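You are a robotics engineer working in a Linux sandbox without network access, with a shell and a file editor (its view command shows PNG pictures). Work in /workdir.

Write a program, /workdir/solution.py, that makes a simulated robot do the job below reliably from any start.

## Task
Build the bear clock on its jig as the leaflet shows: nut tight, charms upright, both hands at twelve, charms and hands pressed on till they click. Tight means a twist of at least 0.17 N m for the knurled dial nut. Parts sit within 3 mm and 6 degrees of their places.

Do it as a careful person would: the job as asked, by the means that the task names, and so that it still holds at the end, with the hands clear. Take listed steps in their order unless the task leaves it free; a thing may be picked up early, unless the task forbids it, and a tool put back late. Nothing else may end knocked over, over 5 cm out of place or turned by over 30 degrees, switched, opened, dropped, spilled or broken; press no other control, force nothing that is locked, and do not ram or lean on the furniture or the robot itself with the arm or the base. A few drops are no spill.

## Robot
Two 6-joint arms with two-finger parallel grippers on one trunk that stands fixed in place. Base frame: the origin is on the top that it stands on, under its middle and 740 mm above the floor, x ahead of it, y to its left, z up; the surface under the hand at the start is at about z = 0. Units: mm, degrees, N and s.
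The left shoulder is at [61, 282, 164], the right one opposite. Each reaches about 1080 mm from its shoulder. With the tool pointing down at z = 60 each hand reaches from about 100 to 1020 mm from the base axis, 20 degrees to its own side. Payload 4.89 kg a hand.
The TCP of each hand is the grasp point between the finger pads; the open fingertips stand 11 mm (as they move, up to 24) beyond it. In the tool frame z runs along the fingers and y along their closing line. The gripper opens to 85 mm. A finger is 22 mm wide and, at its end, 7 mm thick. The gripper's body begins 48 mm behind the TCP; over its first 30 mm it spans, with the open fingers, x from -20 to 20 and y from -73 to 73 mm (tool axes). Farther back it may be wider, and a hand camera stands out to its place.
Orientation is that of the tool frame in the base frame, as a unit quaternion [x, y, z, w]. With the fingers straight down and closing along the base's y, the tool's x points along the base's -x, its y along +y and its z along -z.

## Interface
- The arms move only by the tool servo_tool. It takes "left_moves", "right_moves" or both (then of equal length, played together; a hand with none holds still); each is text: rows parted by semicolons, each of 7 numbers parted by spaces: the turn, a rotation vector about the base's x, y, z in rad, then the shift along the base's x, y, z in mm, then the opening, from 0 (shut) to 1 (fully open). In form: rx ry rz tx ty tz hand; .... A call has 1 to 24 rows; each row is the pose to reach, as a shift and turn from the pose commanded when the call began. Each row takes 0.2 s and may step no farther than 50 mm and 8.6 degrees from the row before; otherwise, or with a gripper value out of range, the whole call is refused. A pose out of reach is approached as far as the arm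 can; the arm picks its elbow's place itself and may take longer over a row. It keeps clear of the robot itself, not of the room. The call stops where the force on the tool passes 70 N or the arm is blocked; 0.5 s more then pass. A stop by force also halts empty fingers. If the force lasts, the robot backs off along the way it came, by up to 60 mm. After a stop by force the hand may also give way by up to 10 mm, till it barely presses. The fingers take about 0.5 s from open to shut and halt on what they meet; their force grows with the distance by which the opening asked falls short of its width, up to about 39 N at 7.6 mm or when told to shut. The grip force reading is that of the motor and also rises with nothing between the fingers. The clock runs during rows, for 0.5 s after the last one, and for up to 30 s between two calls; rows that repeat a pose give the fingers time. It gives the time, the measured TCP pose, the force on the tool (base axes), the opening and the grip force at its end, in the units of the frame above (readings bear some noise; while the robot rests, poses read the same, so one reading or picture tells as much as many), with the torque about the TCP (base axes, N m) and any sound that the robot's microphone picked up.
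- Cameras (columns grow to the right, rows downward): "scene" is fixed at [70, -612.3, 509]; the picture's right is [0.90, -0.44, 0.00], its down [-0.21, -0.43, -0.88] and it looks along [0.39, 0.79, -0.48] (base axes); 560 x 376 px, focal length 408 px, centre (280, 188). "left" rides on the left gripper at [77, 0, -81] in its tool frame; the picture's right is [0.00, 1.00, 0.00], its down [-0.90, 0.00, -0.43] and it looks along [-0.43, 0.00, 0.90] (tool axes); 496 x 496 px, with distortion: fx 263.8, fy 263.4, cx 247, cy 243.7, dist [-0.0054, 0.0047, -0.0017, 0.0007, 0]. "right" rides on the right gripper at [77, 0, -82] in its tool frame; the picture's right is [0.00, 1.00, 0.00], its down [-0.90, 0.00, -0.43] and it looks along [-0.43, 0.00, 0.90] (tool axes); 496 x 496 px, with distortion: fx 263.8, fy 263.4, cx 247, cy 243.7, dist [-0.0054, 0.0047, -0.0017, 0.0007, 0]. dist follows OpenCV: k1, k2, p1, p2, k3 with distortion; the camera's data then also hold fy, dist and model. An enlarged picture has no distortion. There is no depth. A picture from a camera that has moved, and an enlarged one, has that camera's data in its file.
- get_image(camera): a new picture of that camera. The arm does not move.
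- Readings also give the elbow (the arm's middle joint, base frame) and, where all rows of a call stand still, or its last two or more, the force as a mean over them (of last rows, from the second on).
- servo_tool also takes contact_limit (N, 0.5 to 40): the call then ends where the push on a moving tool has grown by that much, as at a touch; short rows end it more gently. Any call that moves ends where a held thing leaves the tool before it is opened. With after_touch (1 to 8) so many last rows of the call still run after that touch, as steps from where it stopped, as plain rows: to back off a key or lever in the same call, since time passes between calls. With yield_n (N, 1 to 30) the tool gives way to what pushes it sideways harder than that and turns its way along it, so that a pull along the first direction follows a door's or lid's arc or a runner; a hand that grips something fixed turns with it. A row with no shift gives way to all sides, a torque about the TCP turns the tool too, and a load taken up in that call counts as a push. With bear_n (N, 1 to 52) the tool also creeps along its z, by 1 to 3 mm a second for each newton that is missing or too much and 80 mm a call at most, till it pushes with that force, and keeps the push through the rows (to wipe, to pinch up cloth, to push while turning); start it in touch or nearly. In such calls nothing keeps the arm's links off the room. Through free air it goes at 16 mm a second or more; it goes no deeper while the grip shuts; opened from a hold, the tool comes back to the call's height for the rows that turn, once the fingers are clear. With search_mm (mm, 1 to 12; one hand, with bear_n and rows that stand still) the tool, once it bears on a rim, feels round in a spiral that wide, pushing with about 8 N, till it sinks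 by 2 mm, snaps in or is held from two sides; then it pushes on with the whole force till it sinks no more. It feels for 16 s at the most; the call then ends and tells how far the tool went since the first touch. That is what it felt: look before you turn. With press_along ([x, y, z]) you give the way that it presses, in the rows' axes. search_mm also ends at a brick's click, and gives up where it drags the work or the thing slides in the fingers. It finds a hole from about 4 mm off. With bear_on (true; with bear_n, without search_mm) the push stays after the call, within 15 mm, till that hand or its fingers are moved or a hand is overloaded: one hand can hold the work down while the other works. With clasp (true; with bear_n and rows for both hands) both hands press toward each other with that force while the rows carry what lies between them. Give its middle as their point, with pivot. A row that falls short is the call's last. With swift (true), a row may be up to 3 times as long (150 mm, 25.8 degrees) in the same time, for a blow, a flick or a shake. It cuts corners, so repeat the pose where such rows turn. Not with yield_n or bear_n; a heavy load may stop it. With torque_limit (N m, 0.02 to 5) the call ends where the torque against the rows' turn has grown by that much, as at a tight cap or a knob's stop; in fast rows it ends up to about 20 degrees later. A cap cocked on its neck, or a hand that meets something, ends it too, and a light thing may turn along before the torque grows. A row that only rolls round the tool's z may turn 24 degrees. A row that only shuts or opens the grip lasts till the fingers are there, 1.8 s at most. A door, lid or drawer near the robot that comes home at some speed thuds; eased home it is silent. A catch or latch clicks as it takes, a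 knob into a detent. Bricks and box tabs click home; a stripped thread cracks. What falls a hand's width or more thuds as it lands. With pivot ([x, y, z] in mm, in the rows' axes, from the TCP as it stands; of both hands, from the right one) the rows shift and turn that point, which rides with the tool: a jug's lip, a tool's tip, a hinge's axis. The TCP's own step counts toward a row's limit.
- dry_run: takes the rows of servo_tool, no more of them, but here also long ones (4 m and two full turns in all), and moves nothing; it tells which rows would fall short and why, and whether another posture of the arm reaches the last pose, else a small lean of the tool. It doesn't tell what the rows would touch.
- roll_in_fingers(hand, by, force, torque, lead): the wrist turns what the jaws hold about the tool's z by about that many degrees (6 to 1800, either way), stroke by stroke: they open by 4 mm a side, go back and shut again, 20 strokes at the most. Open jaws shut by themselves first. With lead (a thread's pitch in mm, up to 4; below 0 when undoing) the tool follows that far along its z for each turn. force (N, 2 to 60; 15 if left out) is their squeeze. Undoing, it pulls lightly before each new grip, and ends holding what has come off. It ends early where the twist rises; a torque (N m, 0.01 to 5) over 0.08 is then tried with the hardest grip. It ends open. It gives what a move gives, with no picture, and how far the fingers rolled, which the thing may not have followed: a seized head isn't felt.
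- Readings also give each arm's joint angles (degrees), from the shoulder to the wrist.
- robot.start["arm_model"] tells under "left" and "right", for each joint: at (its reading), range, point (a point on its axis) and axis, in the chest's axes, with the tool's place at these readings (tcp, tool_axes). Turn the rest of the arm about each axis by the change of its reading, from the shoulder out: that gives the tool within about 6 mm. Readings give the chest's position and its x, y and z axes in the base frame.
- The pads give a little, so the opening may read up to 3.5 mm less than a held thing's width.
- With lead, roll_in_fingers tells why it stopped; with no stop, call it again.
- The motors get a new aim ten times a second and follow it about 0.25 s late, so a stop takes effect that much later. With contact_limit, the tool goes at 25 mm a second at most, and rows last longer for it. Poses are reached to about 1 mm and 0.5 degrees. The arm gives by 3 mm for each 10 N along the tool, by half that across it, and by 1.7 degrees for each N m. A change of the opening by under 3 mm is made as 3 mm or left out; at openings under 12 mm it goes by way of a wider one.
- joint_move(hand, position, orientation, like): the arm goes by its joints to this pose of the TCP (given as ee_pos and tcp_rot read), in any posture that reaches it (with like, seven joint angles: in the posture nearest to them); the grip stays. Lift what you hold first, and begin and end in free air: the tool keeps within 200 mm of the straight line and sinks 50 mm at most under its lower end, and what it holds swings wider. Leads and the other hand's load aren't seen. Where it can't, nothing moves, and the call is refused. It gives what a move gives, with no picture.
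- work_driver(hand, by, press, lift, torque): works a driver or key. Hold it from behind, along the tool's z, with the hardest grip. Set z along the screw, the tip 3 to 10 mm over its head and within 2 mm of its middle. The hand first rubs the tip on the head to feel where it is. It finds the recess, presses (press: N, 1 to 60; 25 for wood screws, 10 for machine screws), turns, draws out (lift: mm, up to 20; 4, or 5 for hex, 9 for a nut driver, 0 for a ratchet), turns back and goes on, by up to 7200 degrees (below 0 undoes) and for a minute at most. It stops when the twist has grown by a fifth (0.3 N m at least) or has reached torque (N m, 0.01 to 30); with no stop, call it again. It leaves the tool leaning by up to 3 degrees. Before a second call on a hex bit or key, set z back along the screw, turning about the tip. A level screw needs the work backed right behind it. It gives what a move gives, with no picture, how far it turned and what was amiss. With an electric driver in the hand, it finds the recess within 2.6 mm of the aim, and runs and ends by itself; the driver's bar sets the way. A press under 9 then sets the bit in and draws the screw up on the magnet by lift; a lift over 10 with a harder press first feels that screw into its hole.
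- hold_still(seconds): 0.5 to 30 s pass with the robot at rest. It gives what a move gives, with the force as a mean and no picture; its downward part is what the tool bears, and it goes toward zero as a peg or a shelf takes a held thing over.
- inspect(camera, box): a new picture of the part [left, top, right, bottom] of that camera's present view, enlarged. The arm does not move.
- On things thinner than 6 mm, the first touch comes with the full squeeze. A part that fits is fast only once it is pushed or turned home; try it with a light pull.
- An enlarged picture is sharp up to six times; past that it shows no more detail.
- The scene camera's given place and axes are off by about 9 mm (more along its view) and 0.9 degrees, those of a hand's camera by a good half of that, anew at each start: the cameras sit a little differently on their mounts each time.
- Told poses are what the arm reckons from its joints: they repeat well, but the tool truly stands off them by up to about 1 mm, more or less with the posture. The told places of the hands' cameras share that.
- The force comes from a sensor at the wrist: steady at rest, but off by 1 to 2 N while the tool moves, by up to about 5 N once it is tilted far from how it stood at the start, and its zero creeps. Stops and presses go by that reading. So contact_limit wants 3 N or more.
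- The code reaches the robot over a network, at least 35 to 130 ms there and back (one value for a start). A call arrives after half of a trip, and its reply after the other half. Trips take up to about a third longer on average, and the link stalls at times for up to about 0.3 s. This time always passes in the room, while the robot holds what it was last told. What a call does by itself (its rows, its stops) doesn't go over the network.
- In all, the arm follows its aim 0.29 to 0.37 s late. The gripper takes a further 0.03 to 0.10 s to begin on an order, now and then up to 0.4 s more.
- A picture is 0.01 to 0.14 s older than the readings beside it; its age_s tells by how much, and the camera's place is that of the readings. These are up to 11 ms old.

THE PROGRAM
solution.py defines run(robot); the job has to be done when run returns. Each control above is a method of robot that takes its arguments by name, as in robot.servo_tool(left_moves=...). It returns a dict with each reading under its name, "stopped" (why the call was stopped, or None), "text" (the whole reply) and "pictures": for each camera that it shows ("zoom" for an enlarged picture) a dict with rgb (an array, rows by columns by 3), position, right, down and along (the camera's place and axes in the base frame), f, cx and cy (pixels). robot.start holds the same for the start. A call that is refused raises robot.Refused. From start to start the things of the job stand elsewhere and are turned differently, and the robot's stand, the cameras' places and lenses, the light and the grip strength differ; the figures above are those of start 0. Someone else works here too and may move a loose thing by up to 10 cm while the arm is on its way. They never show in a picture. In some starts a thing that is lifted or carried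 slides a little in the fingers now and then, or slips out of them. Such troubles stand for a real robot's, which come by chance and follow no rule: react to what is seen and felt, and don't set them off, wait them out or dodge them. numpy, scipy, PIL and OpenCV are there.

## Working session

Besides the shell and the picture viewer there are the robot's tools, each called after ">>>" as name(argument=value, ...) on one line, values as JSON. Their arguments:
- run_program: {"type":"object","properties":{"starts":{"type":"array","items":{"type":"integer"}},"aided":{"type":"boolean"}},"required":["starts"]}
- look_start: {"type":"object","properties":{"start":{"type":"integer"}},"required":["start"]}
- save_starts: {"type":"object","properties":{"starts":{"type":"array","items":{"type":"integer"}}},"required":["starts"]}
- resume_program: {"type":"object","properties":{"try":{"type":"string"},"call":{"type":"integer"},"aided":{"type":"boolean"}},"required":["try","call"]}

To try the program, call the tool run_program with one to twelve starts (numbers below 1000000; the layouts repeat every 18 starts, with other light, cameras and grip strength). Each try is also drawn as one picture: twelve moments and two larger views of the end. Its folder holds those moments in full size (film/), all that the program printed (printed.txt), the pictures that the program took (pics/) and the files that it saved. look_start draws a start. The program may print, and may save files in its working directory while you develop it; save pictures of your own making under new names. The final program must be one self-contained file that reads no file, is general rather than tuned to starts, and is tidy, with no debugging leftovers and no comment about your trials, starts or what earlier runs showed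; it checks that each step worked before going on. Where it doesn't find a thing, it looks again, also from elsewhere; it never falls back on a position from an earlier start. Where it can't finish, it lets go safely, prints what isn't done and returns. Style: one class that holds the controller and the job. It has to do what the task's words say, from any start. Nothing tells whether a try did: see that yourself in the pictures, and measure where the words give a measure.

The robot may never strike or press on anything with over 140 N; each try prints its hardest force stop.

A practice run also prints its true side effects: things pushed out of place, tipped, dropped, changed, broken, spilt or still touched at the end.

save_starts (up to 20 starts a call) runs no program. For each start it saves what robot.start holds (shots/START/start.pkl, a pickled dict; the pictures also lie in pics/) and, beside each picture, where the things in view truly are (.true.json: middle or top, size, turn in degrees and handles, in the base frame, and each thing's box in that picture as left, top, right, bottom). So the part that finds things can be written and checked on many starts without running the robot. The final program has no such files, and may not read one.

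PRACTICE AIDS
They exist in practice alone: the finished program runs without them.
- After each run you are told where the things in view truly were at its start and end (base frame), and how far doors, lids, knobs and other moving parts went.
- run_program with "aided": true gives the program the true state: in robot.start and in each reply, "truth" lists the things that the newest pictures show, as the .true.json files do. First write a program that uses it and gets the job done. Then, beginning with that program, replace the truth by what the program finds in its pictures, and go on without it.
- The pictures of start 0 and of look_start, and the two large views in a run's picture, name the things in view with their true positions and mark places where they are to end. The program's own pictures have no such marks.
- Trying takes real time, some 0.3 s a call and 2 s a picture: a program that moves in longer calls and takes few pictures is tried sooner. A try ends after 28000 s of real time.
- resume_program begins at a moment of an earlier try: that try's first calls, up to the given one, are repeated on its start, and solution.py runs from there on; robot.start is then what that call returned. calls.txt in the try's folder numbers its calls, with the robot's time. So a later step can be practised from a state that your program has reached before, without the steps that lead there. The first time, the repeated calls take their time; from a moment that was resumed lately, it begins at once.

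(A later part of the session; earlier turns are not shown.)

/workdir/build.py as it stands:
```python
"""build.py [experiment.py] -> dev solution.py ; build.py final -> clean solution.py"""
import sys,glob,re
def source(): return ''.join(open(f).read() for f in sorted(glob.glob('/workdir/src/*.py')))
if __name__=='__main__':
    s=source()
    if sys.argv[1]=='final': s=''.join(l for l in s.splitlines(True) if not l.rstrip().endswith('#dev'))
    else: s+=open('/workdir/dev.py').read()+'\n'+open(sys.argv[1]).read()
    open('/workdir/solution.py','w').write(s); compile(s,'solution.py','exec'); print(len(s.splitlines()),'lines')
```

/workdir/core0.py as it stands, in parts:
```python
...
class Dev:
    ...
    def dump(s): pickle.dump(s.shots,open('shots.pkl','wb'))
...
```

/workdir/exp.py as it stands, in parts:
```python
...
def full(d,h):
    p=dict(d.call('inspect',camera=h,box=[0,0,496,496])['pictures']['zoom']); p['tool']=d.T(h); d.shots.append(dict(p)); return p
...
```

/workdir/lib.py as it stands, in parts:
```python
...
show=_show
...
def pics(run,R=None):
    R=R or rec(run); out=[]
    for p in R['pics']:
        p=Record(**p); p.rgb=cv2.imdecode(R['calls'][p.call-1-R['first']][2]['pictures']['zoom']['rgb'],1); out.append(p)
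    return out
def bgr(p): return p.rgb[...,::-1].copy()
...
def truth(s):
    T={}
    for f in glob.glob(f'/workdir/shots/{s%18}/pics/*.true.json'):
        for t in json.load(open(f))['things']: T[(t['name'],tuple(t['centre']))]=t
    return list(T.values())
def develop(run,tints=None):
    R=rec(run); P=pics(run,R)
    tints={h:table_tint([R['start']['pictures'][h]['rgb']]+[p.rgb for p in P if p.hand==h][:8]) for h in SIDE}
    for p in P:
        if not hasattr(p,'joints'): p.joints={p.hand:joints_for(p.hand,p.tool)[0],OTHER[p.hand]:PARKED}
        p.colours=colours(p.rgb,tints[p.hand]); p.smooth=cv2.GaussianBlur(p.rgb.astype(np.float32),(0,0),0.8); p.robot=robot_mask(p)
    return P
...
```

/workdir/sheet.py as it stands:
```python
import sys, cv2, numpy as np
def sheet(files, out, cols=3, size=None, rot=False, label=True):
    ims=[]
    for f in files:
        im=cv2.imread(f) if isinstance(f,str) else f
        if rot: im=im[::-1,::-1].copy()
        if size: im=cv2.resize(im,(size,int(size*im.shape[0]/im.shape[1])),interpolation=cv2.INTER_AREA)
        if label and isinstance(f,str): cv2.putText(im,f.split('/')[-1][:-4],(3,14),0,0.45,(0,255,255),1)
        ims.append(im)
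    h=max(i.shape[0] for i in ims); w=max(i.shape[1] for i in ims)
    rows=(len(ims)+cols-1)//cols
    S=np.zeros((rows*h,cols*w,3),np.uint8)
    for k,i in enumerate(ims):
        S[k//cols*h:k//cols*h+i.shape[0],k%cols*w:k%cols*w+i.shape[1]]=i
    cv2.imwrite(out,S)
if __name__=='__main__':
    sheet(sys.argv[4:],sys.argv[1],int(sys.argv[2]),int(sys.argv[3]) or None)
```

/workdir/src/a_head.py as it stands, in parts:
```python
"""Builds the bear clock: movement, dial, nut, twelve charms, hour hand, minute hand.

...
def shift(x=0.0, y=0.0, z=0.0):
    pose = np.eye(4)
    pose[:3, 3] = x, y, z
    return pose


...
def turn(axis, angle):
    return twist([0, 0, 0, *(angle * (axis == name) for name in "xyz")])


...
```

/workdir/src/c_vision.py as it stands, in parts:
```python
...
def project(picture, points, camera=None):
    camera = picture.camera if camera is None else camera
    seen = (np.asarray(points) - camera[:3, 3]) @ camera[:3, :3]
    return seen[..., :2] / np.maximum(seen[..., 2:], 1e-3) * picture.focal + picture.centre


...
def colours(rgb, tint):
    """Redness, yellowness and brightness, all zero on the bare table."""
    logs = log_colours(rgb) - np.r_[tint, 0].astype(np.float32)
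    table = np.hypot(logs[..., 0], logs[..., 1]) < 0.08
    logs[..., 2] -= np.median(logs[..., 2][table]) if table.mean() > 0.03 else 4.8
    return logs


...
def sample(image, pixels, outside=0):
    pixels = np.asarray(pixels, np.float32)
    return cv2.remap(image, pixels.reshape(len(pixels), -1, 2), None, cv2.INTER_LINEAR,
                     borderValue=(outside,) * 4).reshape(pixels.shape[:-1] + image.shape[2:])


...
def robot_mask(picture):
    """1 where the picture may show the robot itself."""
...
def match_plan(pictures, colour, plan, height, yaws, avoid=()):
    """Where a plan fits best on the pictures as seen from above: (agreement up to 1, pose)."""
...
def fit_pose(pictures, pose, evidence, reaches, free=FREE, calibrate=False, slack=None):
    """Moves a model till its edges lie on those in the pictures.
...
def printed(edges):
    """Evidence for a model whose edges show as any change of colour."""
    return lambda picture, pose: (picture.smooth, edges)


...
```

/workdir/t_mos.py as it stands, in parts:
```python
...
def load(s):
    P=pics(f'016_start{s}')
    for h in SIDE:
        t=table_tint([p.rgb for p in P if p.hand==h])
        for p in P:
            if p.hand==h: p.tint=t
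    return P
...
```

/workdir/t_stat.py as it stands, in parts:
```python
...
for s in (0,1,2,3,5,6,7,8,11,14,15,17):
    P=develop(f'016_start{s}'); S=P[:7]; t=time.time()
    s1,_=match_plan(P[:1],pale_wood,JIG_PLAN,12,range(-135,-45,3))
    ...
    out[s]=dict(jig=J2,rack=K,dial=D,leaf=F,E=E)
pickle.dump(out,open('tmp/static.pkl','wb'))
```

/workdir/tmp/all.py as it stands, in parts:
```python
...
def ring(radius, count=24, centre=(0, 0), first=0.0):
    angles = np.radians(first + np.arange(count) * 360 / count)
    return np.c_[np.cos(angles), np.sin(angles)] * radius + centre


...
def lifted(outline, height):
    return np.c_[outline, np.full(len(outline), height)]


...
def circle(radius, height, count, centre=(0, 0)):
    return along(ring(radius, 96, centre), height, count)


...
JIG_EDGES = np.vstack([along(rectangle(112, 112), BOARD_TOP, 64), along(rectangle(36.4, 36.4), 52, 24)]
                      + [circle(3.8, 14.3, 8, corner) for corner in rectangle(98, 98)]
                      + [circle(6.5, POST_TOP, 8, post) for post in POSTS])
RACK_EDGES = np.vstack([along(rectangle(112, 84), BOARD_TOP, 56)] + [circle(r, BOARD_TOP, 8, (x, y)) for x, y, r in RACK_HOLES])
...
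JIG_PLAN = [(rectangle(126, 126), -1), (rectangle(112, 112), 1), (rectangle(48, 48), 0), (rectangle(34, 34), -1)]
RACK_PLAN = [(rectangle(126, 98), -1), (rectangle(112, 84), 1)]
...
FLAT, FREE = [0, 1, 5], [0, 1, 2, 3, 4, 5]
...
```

```bash
cd /workdir; cat e_survey.py; cat start0/pics/000_scene.true.json 2>/dev/null | head -c 1500; nproc; free -g
```

```text
def experiment(r):
    b=ClockBuilder(r)
    dial=[t for t in r.truth if t['name']=='bear dial'][0]['centre']
    jy=dial[1]-280
    b.tag='first'
    b.look('left',[330,b.tool('left')[1,3]-100,0],520,760,10)
    b.room['walls']=b.walls(800,-800,max(800,jy+640))
    b.tag='survey'
    todo=[np.array([x,jy+y,0.]) for x,y in((180,220),(480,220),(480,-80),(480,-380),(180,-380),(180,-80))]
    for t in todo:
        p=b.look('left',t,520,560,15); b.note('survey',t,p and _show(p.tool),b.joints('left'))
    for h,t in(('left',[280,jy,12]),('right',[280,jy-(270 if jy>250 else 0),12])):
        b.tag='cal'; ps=[]
        for i in range(5):
            p=b.look(h,t,300,300,(32,20)[i%2],ps); b.note('cal',h,p and _show(p.tool),b.joints(h))
            if p: ps.append(p)
    b.park('right')
2
               total        used        free      shared  buff/cache   available
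Mem:               3           0           3           0           0           3
Swap:              0           0           0
```

View /workdir/start0/pics/000_scene.png

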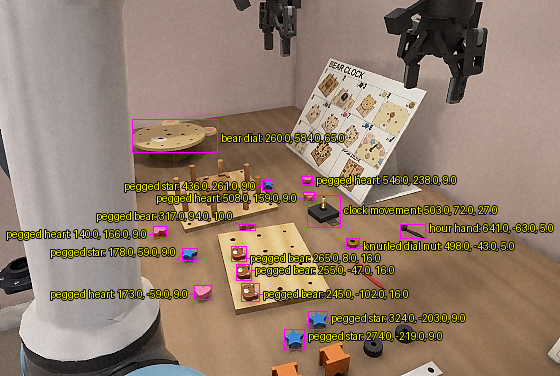

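```bash
cd /workdir; python3 - <<'E'
from lib import *
t=truth(3); print(t[0])
for s in range(18):
    T=truth(s); o=[]
    for t in sorted(T,key=lambda t:t['name']):
        n=t['name'].replace('pegged ','').replace('knurled dial ','').replace('clock ','').replace('bear dial','DIAL').replace(' hand','')
        c=t['centre']; tl=t.get('tilt') or t.get('tilted') or ''
        o.append('%s(%d,%d,%d%s)'%(n[:4],*c,(' T%d'%tl if tl else '')))
    print(s,len(T),' '.join(o))
E
```

```text
{'name': 'clock movement', 'centre': [582.0, -278.0, 27.0], 'size': [56.0, 78.0, 53.0], 'yaw': 148.0, 'tilt': 0, 'foot_top_z': [0.0, 53.0]}
0 16 DIAL(260,584,65) move(503,72,27) hour(641,-63,5) nut(498,-43,5) bear(317,94,10 T31) bear(265,8,16) bear(255,-47,16) bear(245,-102,16) hear(173,-59,9) hear(546,238,9) hear(508,159,9) hear(140,166,9) star(274,-219,9) star(436,261,9 T32) star(178,59,9) star(324,-203,9)
1 16 DIAL(269,533,65) move(576,-38,27) hour(476,27,5) nut(460,188,5) bear(298,128,9 T35) bear(230,13,16) bear(230,-43,16) bear(230,-99,16) hear(552,273,9) hear(75,112,9) hear(159,-27,9) hear(118,27,9) star(292,-186,9) star(340,-213,9) star(488,270,9) star(427,135,9)
2 16 DIAL(340,636,65) move(440,178,27) hour(463,29,5) nut(529,44,5) bear(284,206,10 T32) bear(230,113,16) bear(230,57,16) bear(251,-76,9) hear(262,513,9) hear(452,283,9) hear(541,-42,9) hear(526,97,9) star(177,254,9 T32) star(120,118,9) star(459,91,9) star(563,158,9)
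3 16 DIAL(496,447,5) move(582,-278,27) hour(490,-53,5) nut(433,-30,5) bear(96,96,9) bear(233,-104,16) bear(235,-160,16) bear(240,-253,10 T43) hear(93,-37,9) hear(426,148,8 T47) hear(500,217,9) hear(322,-259,9 T39) star(469,50,9) star(555,-68,9) star(127,-124,9) star(265,-6,8 T32)
4 16 DIAL(232,639,65) move(537,124,27) hour(441,41,5) nut(424,83,5) leaf(673,399,133) minu(444,-89,6) bear(77,179,9) bear(133,198,9) bear(230,57,16) bear(108,11,9) hear(316,211,9 T39) hear(234,-86,9) star(454,162,9) star(495,247,9) star(175,343,8 T32) thum(435,-180,7)
5 16 DIAL(382,505,65) move(476,118,27) hour(378,-22,5) nut(399,107,5) minu(547,-61,6) bear(180,7,16) bear(101,-66,9) hear(381,250,8 T45) hear(406,190,9) hear(374,60,9) star(227,490,9) star(396,369,9) star(74,-121,9) star(59,232,9) thum(385,-230,7) wood(384,505,30)
6 16 DIAL(320,1053,65) move(449,711,27) hour(507,527,5) nut(425,622,5) bear(156,676,9) bear(89,581,9) bear(141,509,10 T31) bear(193,404,9) hear(534,485,9) hear(414,525,9) hear(481,439,9) hear(281,337,9) star(432,834,9) star(429,341,9) star(354,561,9) star(368,656,9)
7 14 DIAL(149,1027,65) move(270,241,27) cran(363,-341,10 T90) nut(411,532,5) leaf(649,-160,133) minu(499,330,6) bear(83,670,9) bear(180,407,16) bear(180,351,16) hear(169,275,9) hear(487,475,9) star(351,545,9) star(433,622,9) wood(150,1028,30)
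8 16 DIAL(277,615,46 T20) move(450,169,27) hour(451,23,5) nut(476,82,5) bear(170,197,9) bear(113,176,9) bear(97,103,9) bear(153,-24,9) hear(302,237,8 T45) hear(435,329,9) hear(86,-42,9) hear(421,78,9) star(540,139,9) star(537,33,9) star(500,312,9) star(359,217,9)
9 16 DIAL(246,606,65) move(508,372,27) hour(432,92,5) nut(409,151,5) bear(230,169,16) bear(97,165,9) bear(147,101,9) bear(89,-8,9) hear(601,102,9 T39) hear(272,-99,9) hear(509,243,9) hear(512,164,9) star(132,-103,9) star(454,281,9) star(506,76,9) star(151,195,9)
10 16 DIAL(350,692,65) move(557,54,27) hour(440,18,5) nut(424,152,5) bear(258,215,9) bear(49,177,9) bear(230,57,16) bear(207,-95,9) hear(425,350,9 T31) hear(204,231,9) hear(359,226,9) hear(154,213,9) star(490,289,9) star(154,90,9) star(491,219,9) star(475,110,9)
11 16 DIAL(391,641,65) move(517,313,27) hour(462,17,5) nut(477,93,5) bear(310,233,10 T43) bear(228,171,16) bear(118,89,9) bear(44,109,9) hear(474,143,9) hear(83,212,9) hear(527,45,9) hear(285,114,16) star(433,342,9) star(418,172,9) star(174,-95,9) star(405,97,9)
12 16 DIAL(313,624,65) move(488,357,27) hour(424,28,5) nut(519,176,5) bear(84,201,9) bear(230,113,16) bear(191,10,10 T34) bear(230,-77,9) hear(398,92,9) hear(442,274,9) hear(242,227,9 T35) hear(53,92,9) star(116,264,9) star(490,76,9) star(445,160,9) star(165,73,9)
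13 16 DIAL(304,652,65) move(494,425,27) hour(427,-8,5) nut(405,101,5) bear(133,276,9) bear(76,221,9) bear(192,37,10 T32) bear(276,-92,9) hear(124,4,9) hear(179,283,9 T39) hear(527,176,9) hear(363,210,8 T45) star(151,199,9) star(499,95,9) star(419,240,9 T41) star(438,186,9)
14 16 DIAL(268,540,65) move(568,-173,27) hour(554,-48,5) nut(537,56,5) bear(80,185,9) bear(139,133,9) bear(230,-43,16) bear(147,-118,9) hear(253,139,9 T30) hear(373,-191,9) hear(179,-204,9) hear(466,88,9) star(272,-139,9 T30) star(482,220,9) star(413,81,9) star(131,-8,9)
15 16 DIAL(212,562,65) move(453,411,27) hour(483,6,5) nut(416,151,5) bear(78,211,9) bear(180,63,16) bear(180,7,16) bear(163,-124,9) hear(91,46,9) hear(237,177,9) hear(423,286,9) hear(25,208,9) star(309,-139,9) star(380,85,9) star(536,103,9) star(434,97,9)
16 16 DIAL(404,558,65) move(434,63,27) hour(580,9,5) nut(568,72,5) minu(473,-112,6) bear(230,69,16) bear(230,13,16) bear(230,-43,16) bear(347,-206,9) hear(242,-192,9 T39) hear(336,130,9) hear(496,180,9) hear(266,136,9) star(471,-185,9) star(524,301,9) star(511,31,9)
17 16 DIAL(306,594,65) move(480,359,27) hour(436,127,5) nut(521,132,5) bear(340,228,9) bear(230,113,16) bear(102,213,9) bear(230,1,16) hear(554,-19,9) hear(284,113,16) hear(185,334,10 T31) hear(261,204,10 T36) star(273,-84,9) star(431,257,12 T90) star(514,46,9) star(115,138,9)
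```

```bash
cd /workdir; cat sheet.py; python3 - <<'E'
from lib import *
for s in range(18):
    st=pickle.load(open(f'shots/{s}/start.pkl','rb')); print(s,st['left_ee_pos'],st['right_ee_pos'],np.round(st['pictures']['scene']['position']))
P=pics('016_start5'); Q=pics('016_start3')
ims=[bgr(P[i]) for i in (0,1,4,5)]+[bgr(Q[i]) for i in (2,4,5,8)]
cv2.imwrite('tmp/a.png',np.vstack([np.hstack(ims[:4]),np.hstack(ims[4:])]))
E
```

```text
import sys, cv2, numpy as np
def sheet(files, out, cols=3, size=None, rot=False, label=True):
    ims=[]
    for f in files:
        im=cv2.imread(f) if isinstance(f,str) else f
        if rot: im=im[::-1,::-1].copy()
        if size: im=cv2.resize(im,(size,int(size*im.shape[0]/im.shape[1])),interpolation=cv2.INTER_AREA)
        if label and isinstance(f,str): cv2.putText(im,f.split('/')[-1][:-4],(3,14),0,0.45,(0,255,255),1)
        ims.append(im)
    h=max(i.shape[0] for i in ims); w=max(i.shape[1] for i in ims)
    rows=(len(ims)+cols-1)//cols
    S=np.zeros((rows*h,cols*w,3),np.uint8)
    for k,i in enumerate(ims):
        S[k//cols*h:k//cols*h+i.shape[0],k%cols*w:k%cols*w+i.shape[1]]=i
    cv2.imwrite(out,S)
if __name__=='__main__':
    sheet(sys.argv[4:],sys.argv[1],int(sys.argv[2]),int(sys.argv[3]) or None)
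0 [481.1, 289.1, 346.3] [543.0, -141.6, 348.5] [  70. -612.  509.]
1 [496.6, 261.2, 306.7] [497.3, -259.3, 304.5] [ 104.    7. 1119.]
2 [609.4, 447.5, 275.3] [558.5, -53.4, 329.9] [ 226. -610.  332.]
3 [518.2, 215.9, 347.9] [670.3, -374.5, 264.9] [   4.  217. 1247.]
4 [520.5, 513.0, 341.4] [474.8, -9.7, 290.6] [-661. -511.  719.]
5 [463.9, 561.7, 356.3] [474.7, -7.8, 268.2] [-374. -399.  496.]
6 [207.5, 921.0, 351.2] [474.0, 25.4, 288.9] [-301. 1299.  811.]
7 [207.6, 918.0, 306.5] [653.3, -282.0, 272.2] [-102.   66.  855.]
8 [466.6, 448.9, 262.9] [474.0, -28.9, 368.2] [-425. -320.  509.]
9 [421.1, 448.1, 340.9] [552.6, 97.3, 262.2] [  49.  130. 1079.]
10 [549.2, 463.4, 343.5] [474.8, -5.7, 266.6] [ 124. -599.  501.]
11 [509.6, 607.8, 357.8] [388.8, 17.1, 357.4] [  52. -583.  410.]
12 [523.0, 560.9, 302.2] [472.7, 43.9, 267.7] [ 214. -627.  335.]
13 [529.5, 518.4, 263.1] [388.0, 24.8, 366.2] [-645. -513.  703.]
14 [488.1, 277.5, 275.8] [530.2, -183.4, 339.4] [-208. -172. 1003.]
15 [413.3, 598.2, 348.6] [653.7, -282.5, 271.8] [ -46.   -7. 1214.]
16 [580.7, 445.3, 297.3] [547.7, -122.4, 321.8] [ -44. -612.  513.]
17 [519.5, 580.3, 317.8] [471.4, 58.5, 273.9] [  95. -867.  609.]
```

View /workdir/tmp/a.png

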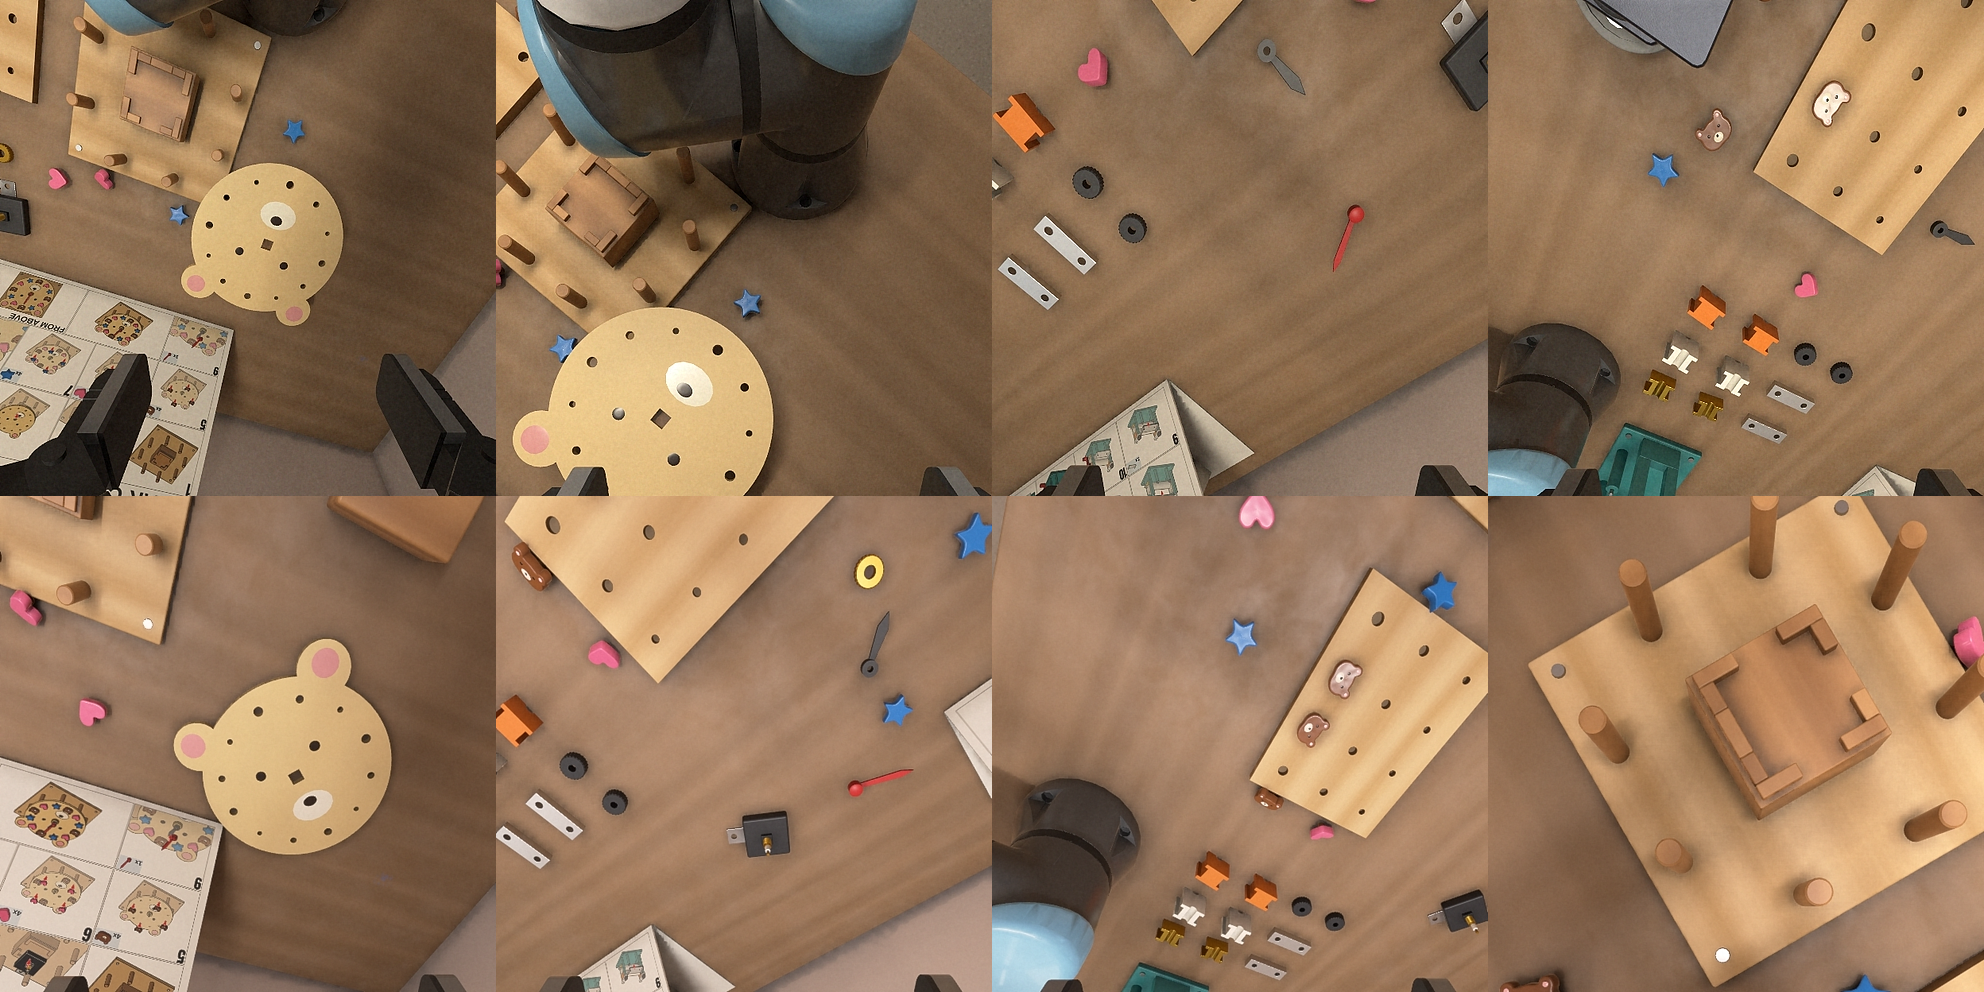

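```bash
cd /workdir; cat > t_col.py <<'E'
from lib import *
ST=pickle.load(open('tmp/static.pkl','rb'))
K={'pegged bear':(40,70,140),'pegged heart':(200,80,255),'pegged star':(255,120,0),'knurled dial nut':(0,220,255),'minute hand':(0,0,255),'hour hand':(0,0,0),'clock movement':(90,90,90)}
im=np.full((900,1500,3),255,np.uint8)
def put(v,c,panel=0):
    for r,y,b in v:
        cv2.circle(im,(int(450+r*280),int(560-y*280)),0,c,-1)
        cv2.circle(im,(int(1200+(r+y)*170),int(300-b*220)),0,c,-1)
for s in (0,1,2,3,6,8,11,14,15,17):
    P=develop(f'016_start{s}'); T=truth(s)
    for p in P[:12]:
        p.camera=p.told@ST[s]['E']
        bg=p.colours[::23,::23][p.robot[::23,::23]==0]; put(bg,(150,220,150))
for s in (0,1,2,3,6,8,11,14,15,17):
    P=develop(f'016_start{s}'); T=truth(s)
    for p in P[:12]:
        p.camera=p.told@ST[s]['E']
        for t in T:
            if t['name'] not in K or t['tilt']>5: continue
            c=np.array(t['centre'],float); r={'pegged bear':11,'knurled dial nut':9,'minute hand':0.1,'hour hand':0.1,'clock movement':18}.get(t['name'],6)
            c[2]=t['foot_top_z'][1] if 'peg' in t['name'] or 'nut' in t['name'] else 4 if 'hand' in t['name'] else 15
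            u=project(p,c+lifted(ring(r,8),0))
            if u.min()<5 or u.max()>490 or sample(p.robot,u[None])[0].any(): continue
            put(sample(p.colours,u[None])[0],K[t['name']])
for v in np.arange(-1.5,1.6,0.5):
    cv2.putText(im,'%.1f'%v,(int(450+v*280)-12,890),0,0.45,(0,0,0)); cv2.putText(im,'%.1f'%v,(3,int(560-v*280)),0,0.45,(0,0,0))
    cv2.putText(im,'%.1f'%v,(int(1200+v*170)-12,890),0,0.45,(0,0,0)); cv2.putText(im,'%.1f'%v,(900,int(300-v*220)),0,0.45,(0,0,0))
cv2.imwrite('tmp/a.png',im)
E
python3 t_col.py
```

```text
(no output)
```

View /workdir/tmp/a.png

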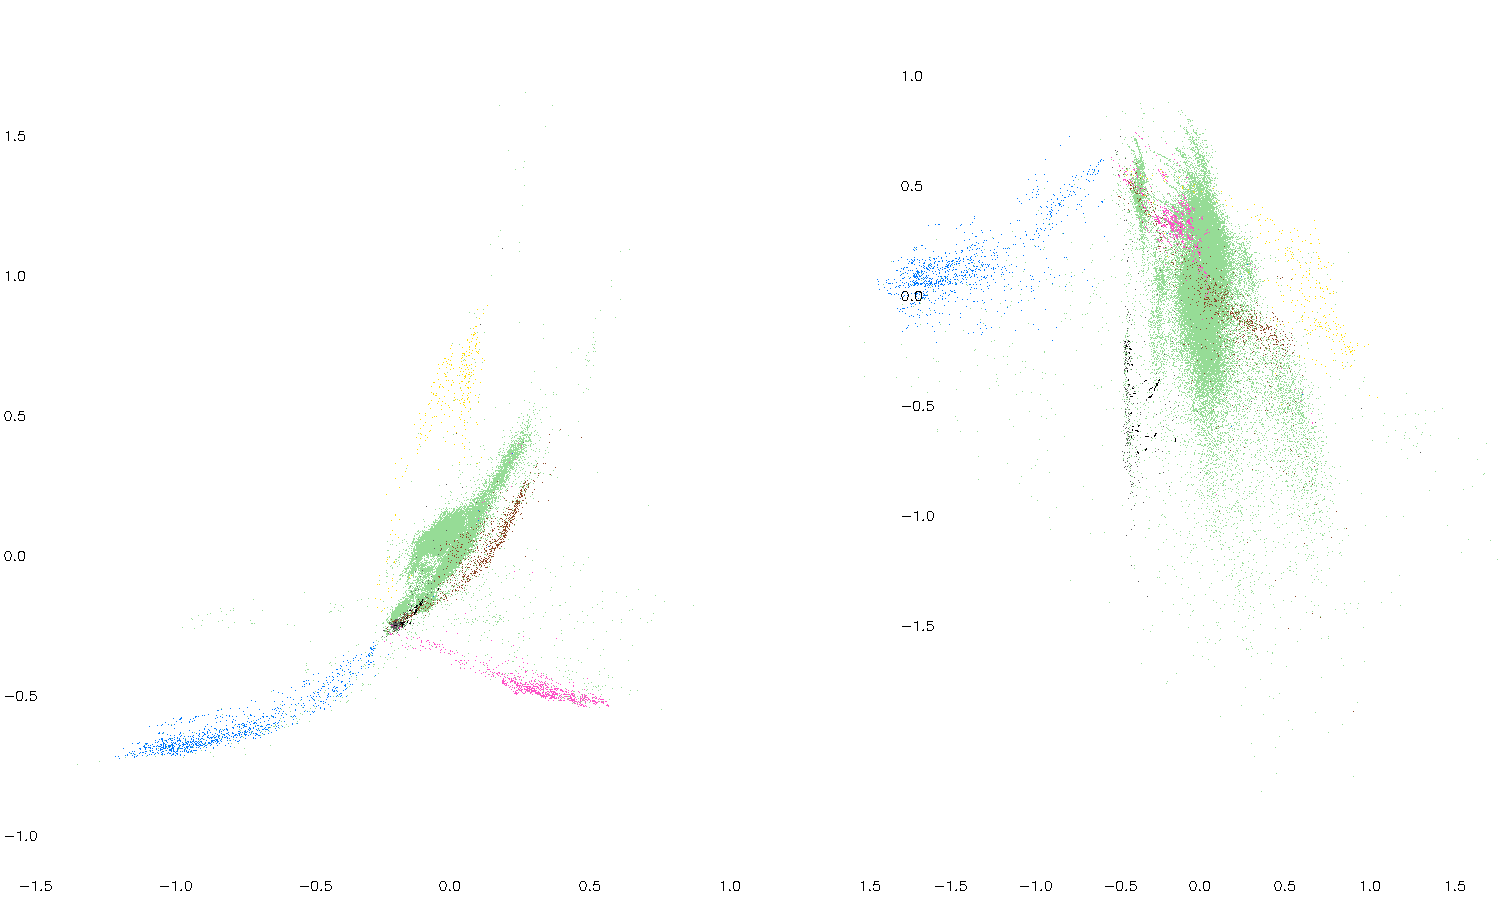

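```bash
cd /workdir; cat > t_stat.py <<'E'
from lib import *
def cands(P,colour,plan,edges,h,yaws,free,avoid,n=3):
    avoid=list(avoid); o=[]
    for _ in range(n):
        sc,T=match_plan(P,colour,plan,h,yaws,avoid); avoid.append((T,120))
        if free is FREE: T=shift(z=h)@T
        T,a,_=fit_pose(P,T,printed(edges),[14,9,6,4,3,2],free)
        o.append((sc,a,T))
    return o
def f(o): return ' | '.join('%.2f %.2f (%d,%d)'%(s,a,*T[:2,3]) for s,a,T in o)
for s in (0,1,2,3,5,6,7,8,11,14,15,17):
    P=develop(f'016_start{s}'); S=P[:7]; t=time.time()
    o=cands(P[:1],pale_wood,JIG_PLAN,JIG_EDGES,12,range(0,90,3),FLAT,[]); print(s,'jig',f(o))
    J=max(o,key=lambda r:r[1])[2]
    L=[p for p in P[7:] if p.hand=='left']
    J1,a0,_=fit_pose(L,J,printed(JIG_EDGES),[12,8],FLAT)
    J2,a,E=fit_pose(L,J1,printed(JIG_EDGES),[12,8,5,3,2,1,1],FLAT,True)
    for p in P:
        if p.hand=='left': p.camera=p.told@E; p.robot=robot_mask(p)
    print('   cal %.2f'%a,show(J2),E[:3,3],'rack',f(cands(S,pale_wood,RACK_PLAN,RACK_EDGES,12,range(0,180,3),FLAT,[(J2,150)])),'%.1fs'%(time.time()-t))
E
python3 t_stat.py
```

```text
0 jig 0.57 0.80 (303,261) | 0.40 0.25 (286,-24) | 0.33 0.17 (303,116)
   cal 0.61 (305.4 259.6 0.0 yaw -0.3 tilt 0.0) [-4.68  1.12  1.63] rack 0.78 0.53 (315,-29) | 0.58 0.09 (275,624) | 0.26 0.00 (28,412) 2.0s
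1 jig 0.57 0.28 (307,263) | 0.39 0.21 (264,-15) | 0.33 0.20 (312,114)
   cal 0.65 (305.8 260.1 0.0 yaw 0.1 tilt 0.0) [-3.6   2.   15.57] rack 0.77 0.56 (286,-15) | 0.61 0.07 (294,560) | 0.27 0.17 (282,113) 2.1s
2 jig 0.45 0.74 (309,357) | 0.42 0.08 (350,665) | 0.26 0.26 (259,82)
   cal 0.64 (305.6 361.0 0.0 yaw -0.1 tilt 0.0) [-0.43 -1.37 -2.81] rack 0.56 0.51 (285,86) | 0.51 0.08 (379,648) | 0.31 0.00 (324,-484) 2.0s
3 jig 0.59 0.82 (302,162) | 0.39 0.30 (259,-129) | 0.33 0.19 (306,17)
   cal 0.60 (306.0 160.2 0.0 yaw -0.1 tilt 0.0) [-0.88 -3.25  0.72] rack 0.80 0.64 (291,-131) | 0.63 0.18 (484,467) | 0.32 0.37 (326,-695) 2.1s
5 jig 0.45 0.09 (386,511) | 0.26 0.70 (254,313) | 0.20 0.15 (537,515)
   cal 0.66 (254.8 307.7 0.0 yaw 90.6 tilt 0.0) [-7.92  0.82 -2.59] rack 0.55 0.09 (435,521) | 0.49 0.44 (237,32) | 0.44 0.28 (238,-562) 2.1s
6 jig 0.59 0.60 (253,813) | 0.39 0.12 (281,1161) | 0.35 0.17 (259,689)
   cal 0.61 (254.6 810.5 0.0 yaw 0.1 tilt 0.0) [-5.78 -3.21  1.5 ] rack 0.71 0.51 (233,535) | 0.49 0.10 (355,1084) | 0.31 0.08 (266,1182) 1.9s
7 jig 0.44 0.33 (251,713) | 0.34 0.14 (59,1144) | 0.23 0.11 (152,1079)
   cal 0.61 (255.3 709.8 0.0 yaw -0.1 tilt 0.0) [ 4.79 -0.07  6.24] rack 0.46 0.14 (173,1073) | 0.43 0.53 (234,434) | 0.32 0.10 (124,1185) 2.0s
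8 jig 0.55 0.74 (308,359) | 0.39 0.14 (274,630) | 0.29 0.21 (308,218)
   cal 0.63 (304.9 360.4 0.0 yaw -0.3 tilt 0.0) [ 2.72 -0.72 -4.  ] rack 0.85 0.52 (284,85) | 0.57 0.12 (288,624) | 0.37 0.36 (326,-489) 2.0s
11 jig 0.74 0.79 (303,359) | 0.46 0.07 (375,660) | 0.29 0.18 (310,233)
   cal 0.68 (306.4 360.6 0.0 yaw -0.0 tilt 0.0) [-3.11  2.83  3.12] rack 0.80 0.50 (287,85) | 0.53 0.06 (431,656) | 0.29 0.16 (283,213) 2.2s
14 jig 0.61 0.82 (303,258) | 0.37 0.26 (253,-15) | 0.33 0.22 (306,115)
   cal 0.62 (305.7 260.8 0.0 yaw -0.1 tilt 0.0) [ 4.26  1.97 -0.96] rack 0.82 0.62 (285,-14) | 0.60 0.07 (296,543) | 0.34 0.45 (322,-596) 2.1s
15 jig 0.48 0.77 (248,306) | 0.41 0.09 (199,569) | 0.21 0.17 (403,309)
   cal 0.60 (254.7 310.3 0.0 yaw 0.2 tilt 0.0) [1.46 2.43 3.08] rack 0.81 0.52 (234,35) | 0.52 0.07 (237,568) | 0.40 0.27 (248,-565) 2.1s
17 jig 0.69 0.68 (298,353) | 0.46 0.09 (295,617) | 0.29 0.21 (296,499)
   cal 0.63 (303.8 360.1 0.0 yaw -0.2 tilt 0.0) [0.43 3.6  5.63] rack 0.80 0.49 (283,84) | 0.47 0.06 (341,615) | 0.42 0.14 (321,-495) 2.0s
```

```bash
cd /workdir; cat > t_stat2.py <<'E'
from lib import *
WALL=np.array([[x,y,52,1,0,0] for x in range(-10,11,2) for y in (-28.8,-36.4)],float)
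ST={}
for s in (0,1,2,3,5,6,7,8,11,14,15,17):
    P=develop(f'016_start{s}'); S=P[:7]; t=time.time()
    av=[];o=[]
    for _ in range(3):
        sc,T=match_plan(P[:1],pale_wood,JIG_PLAN,12,range(0,90,3),av); av.append((T,120))
        T,a,_=fit_pose(P[:1],T,printed(JIG_EDGES),[14,9,6,4,3,2],FLAT,True); o.append((sc,a,T))
    J=max(o,key=lambda r:r[1]+r[0])[2]
    L=[p for p in P[7:] if p.hand=='left']
    J2,a,E=fit_pose(L,J,printed(JIG_EDGES),[12,12,8,5,3,2,1,1],FLAT,True)
    for p in L: p.camera=p.told@E
    ag=[fit_pose(L,J2@turn('z',k*90),printed(WALL),[1],FLAT,slack=[0.05]*6)[1] for k in range(4)]
    J2=J2@turn('z',90*np.argmax(ag))
    Rr=[p for p in P[7:] if p.hand=='right']
    print(s,' | '.join('%.2f %.2f'%r[:2] for r in o),'cal %.2f'%a,np.array(ag),show(J2),E[:3,3])
    for p in S: p.camera=p.told@E
    K=max([(lambda sc,T:(sc,)+fit_pose(S,T,printed(RACK_EDGES),[14,9,6,4,3,2],FLAT))(*match_plan(S,pale_wood,RACK_PLAN,12,range(0,180,3),[(J2,150),(J2@shift(-300),200)]))])[1]
    if J2[1,3]>250:
        K2,a,ER=fit_pose(Rr,K,printed(RACK_EDGES),[12,12,8,5,3,2,1,1],FLAT,True); print('    right on rack %.2f'%a,show(K),show(K2),ER[:3,3])
    else:
        K2,a,ER=fit_pose(Rr,J2,printed(JIG_EDGES),[12,12,8,5,3,2,1,1],FLAT,True); print('    right on jig %.2f'%a,show(K2),ER[:3,3])
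    ST[s]=dict(jig=J2,rack=K,E=E,ER=ER)
pickle.dump(ST,open('tmp/static.pkl','wb'))
E
python3 t_stat2.py
```

```text
0 0.57 0.82 | 0.40 0.23 | 0.33 0.20 cal 0.61 [0.09 0.12 0.07 0.7 ] (305.6 259.6 0.0 yaw -90.2 tilt 0.0) [-4.27  1.14  1.62]
    right on rack 0.40 (315.3 -29.7 0.0 yaw 79.8 tilt 0.0) (315.2 -29.0 0.0 yaw 80.1 tilt 0.0) [-0.58 -2.84 11.09]
1 0.57 0.85 | 0.39 0.30 | 0.33 0.23 cal 0.65 [0.14 0.2  0.17 0.75] (305.8 260.1 0.0 yaw -90.0 tilt 0.0) [-3.63  2.   15.58]
    right on rack 0.43 (286.2 -15.4 0.0 yaw 90.1 tilt 0.0) (285.8 -15.4 0.0 yaw 88.8 tilt 0.0) [5.66 2.26 2.05]
2 0.45 0.86 | 0.42 0.11 | 0.26 0.40 cal 0.63 [0.   0.21 0.   0.86] (305.6 361.0 0.0 yaw -90.1 tilt 0.0) [-0.43 -1.33 -2.83]
    right on rack 0.43 (285.5 86.2 0.0 yaw 90.0 tilt 0.0) (284.9 85.7 0.0 yaw 89.5 tilt 0.0) [ 4.24 -2.4  -6.57]
3 0.59 0.84 | 0.39 0.35 | 0.33 0.22 cal 0.61 [0.15 0.09 0.12 0.88] (306.0 160.2 0.0 yaw -90.1 tilt 0.0) [-0.72 -3.07  0.83]
    right on jig 0.58 (305.7 159.7 0.0 yaw -90.2 tilt 0.0) [ 2.69 -1.57  3.63]
5 0.45 0.17 | 0.26 0.72 | 0.20 0.27 cal 0.65 [0.12 0.12 0.75 0.25] (254.7 307.7 0.0 yaw -89.4 tilt 0.0) [-8.04  0.81 -2.57]
    right on rack 0.15 (436.3 522.1 0.0 yaw 90.2 tilt 0.0) (493.3 445.3 0.0 yaw 80.7 tilt 0.0) [-58.13 -26.03  89.44]
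6 0.59 0.80 | 0.39 0.14 | 0.35 0.24 cal 0.61 [0.1  0.15 0.15 0.5 ] (254.6 810.5 0.0 yaw -89.9 tilt 0.0) [-5.78 -3.23  1.51]
    right on rack 0.47 (233.6 535.9 0.0 yaw 89.9 tilt 0.0) (234.9 536.0 0.0 yaw 89.4 tilt 0.0) [ 0.54 -4.74  3.41]
7 0.44 0.83 | 0.34 0.19 | 0.23 0.12 cal 0.62 [0.1  0.   0.17 0.75] (255.3 709.9 0.0 yaw -90.0 tilt 0.0) [ 4.8  -0.05  6.2 ]
    right on rack 0.42 (234.5 434.8 0.0 yaw 89.9 tilt 0.0) (236.0 434.4 0.0 yaw 90.1 tilt 0.0) [-0.7   0.67  1.25]
8 0.55 0.88 | 0.39 0.18 | 0.29 0.21 cal 0.65 [0.15 0.2  0.14 0.67] (304.8 360.4 0.0 yaw -90.2 tilt 0.0) [ 3.18 -0.51 -3.92]
    right on rack 0.45 (284.6 85.4 0.0 yaw 89.9 tilt 0.0) (285.4 85.1 0.0 yaw 89.1 tilt 0.0) [ 5.73 -2.13 -8.27]
11 0.74 0.86 | 0.46 0.07 | 0.29 0.30 cal 0.68 [0.   0.27 0.12 0.91] (306.4 360.6 0.0 yaw -90.0 tilt 0.0) [-3.12  2.84  3.13]
    right on rack 0.34 (287.2 85.3 0.0 yaw 90.1 tilt 0.0) (286.8 84.7 0.0 yaw 89.8 tilt 0.0) [1.5  4.91 0.91]
14 0.61 0.86 | 0.37 0.34 | 0.33 0.24 cal 0.63 [0.16 0.2  0.08 0.85] (305.7 260.8 0.0 yaw -90.1 tilt 0.0) [ 4.28  1.98 -0.98]
    right on rack 0.41 (285.8 -14.8 0.0 yaw 90.0 tilt 0.0) (285.6 -14.8 0.0 yaw 91.1 tilt 0.0) [ -0.59  -5.36 -10.15]
15 0.48 0.83 | 0.41 0.10 | 0.21 0.20 cal 0.60 [0.09 0.16 0.05 0.76] (254.7 310.3 0.0 yaw -89.8 tilt 0.0) [1.48 2.46 3.12]
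    right on rack 0.46 (234.5 35.2 0.0 yaw 89.9 tilt 0.0) (235.3 35.9 0.0 yaw 89.5 tilt 0.0) [ 6.85 -1.12 -6.25]
17 0.69 0.77 | 0.46 0.10 | 0.29 0.20 cal 0.64 [0.14 0.17 0.08 0.84] (303.8 360.1 0.0 yaw -90.2 tilt 0.0) [0.48 3.59 5.6 ]
    right on rack 0.40 (283.6 85.0 0.0 yaw 90.0 tilt 0.0) (285.5 85.1 0.0 yaw 88.9 tilt 0.0) [ 3.12 -3.54  3.88]
```

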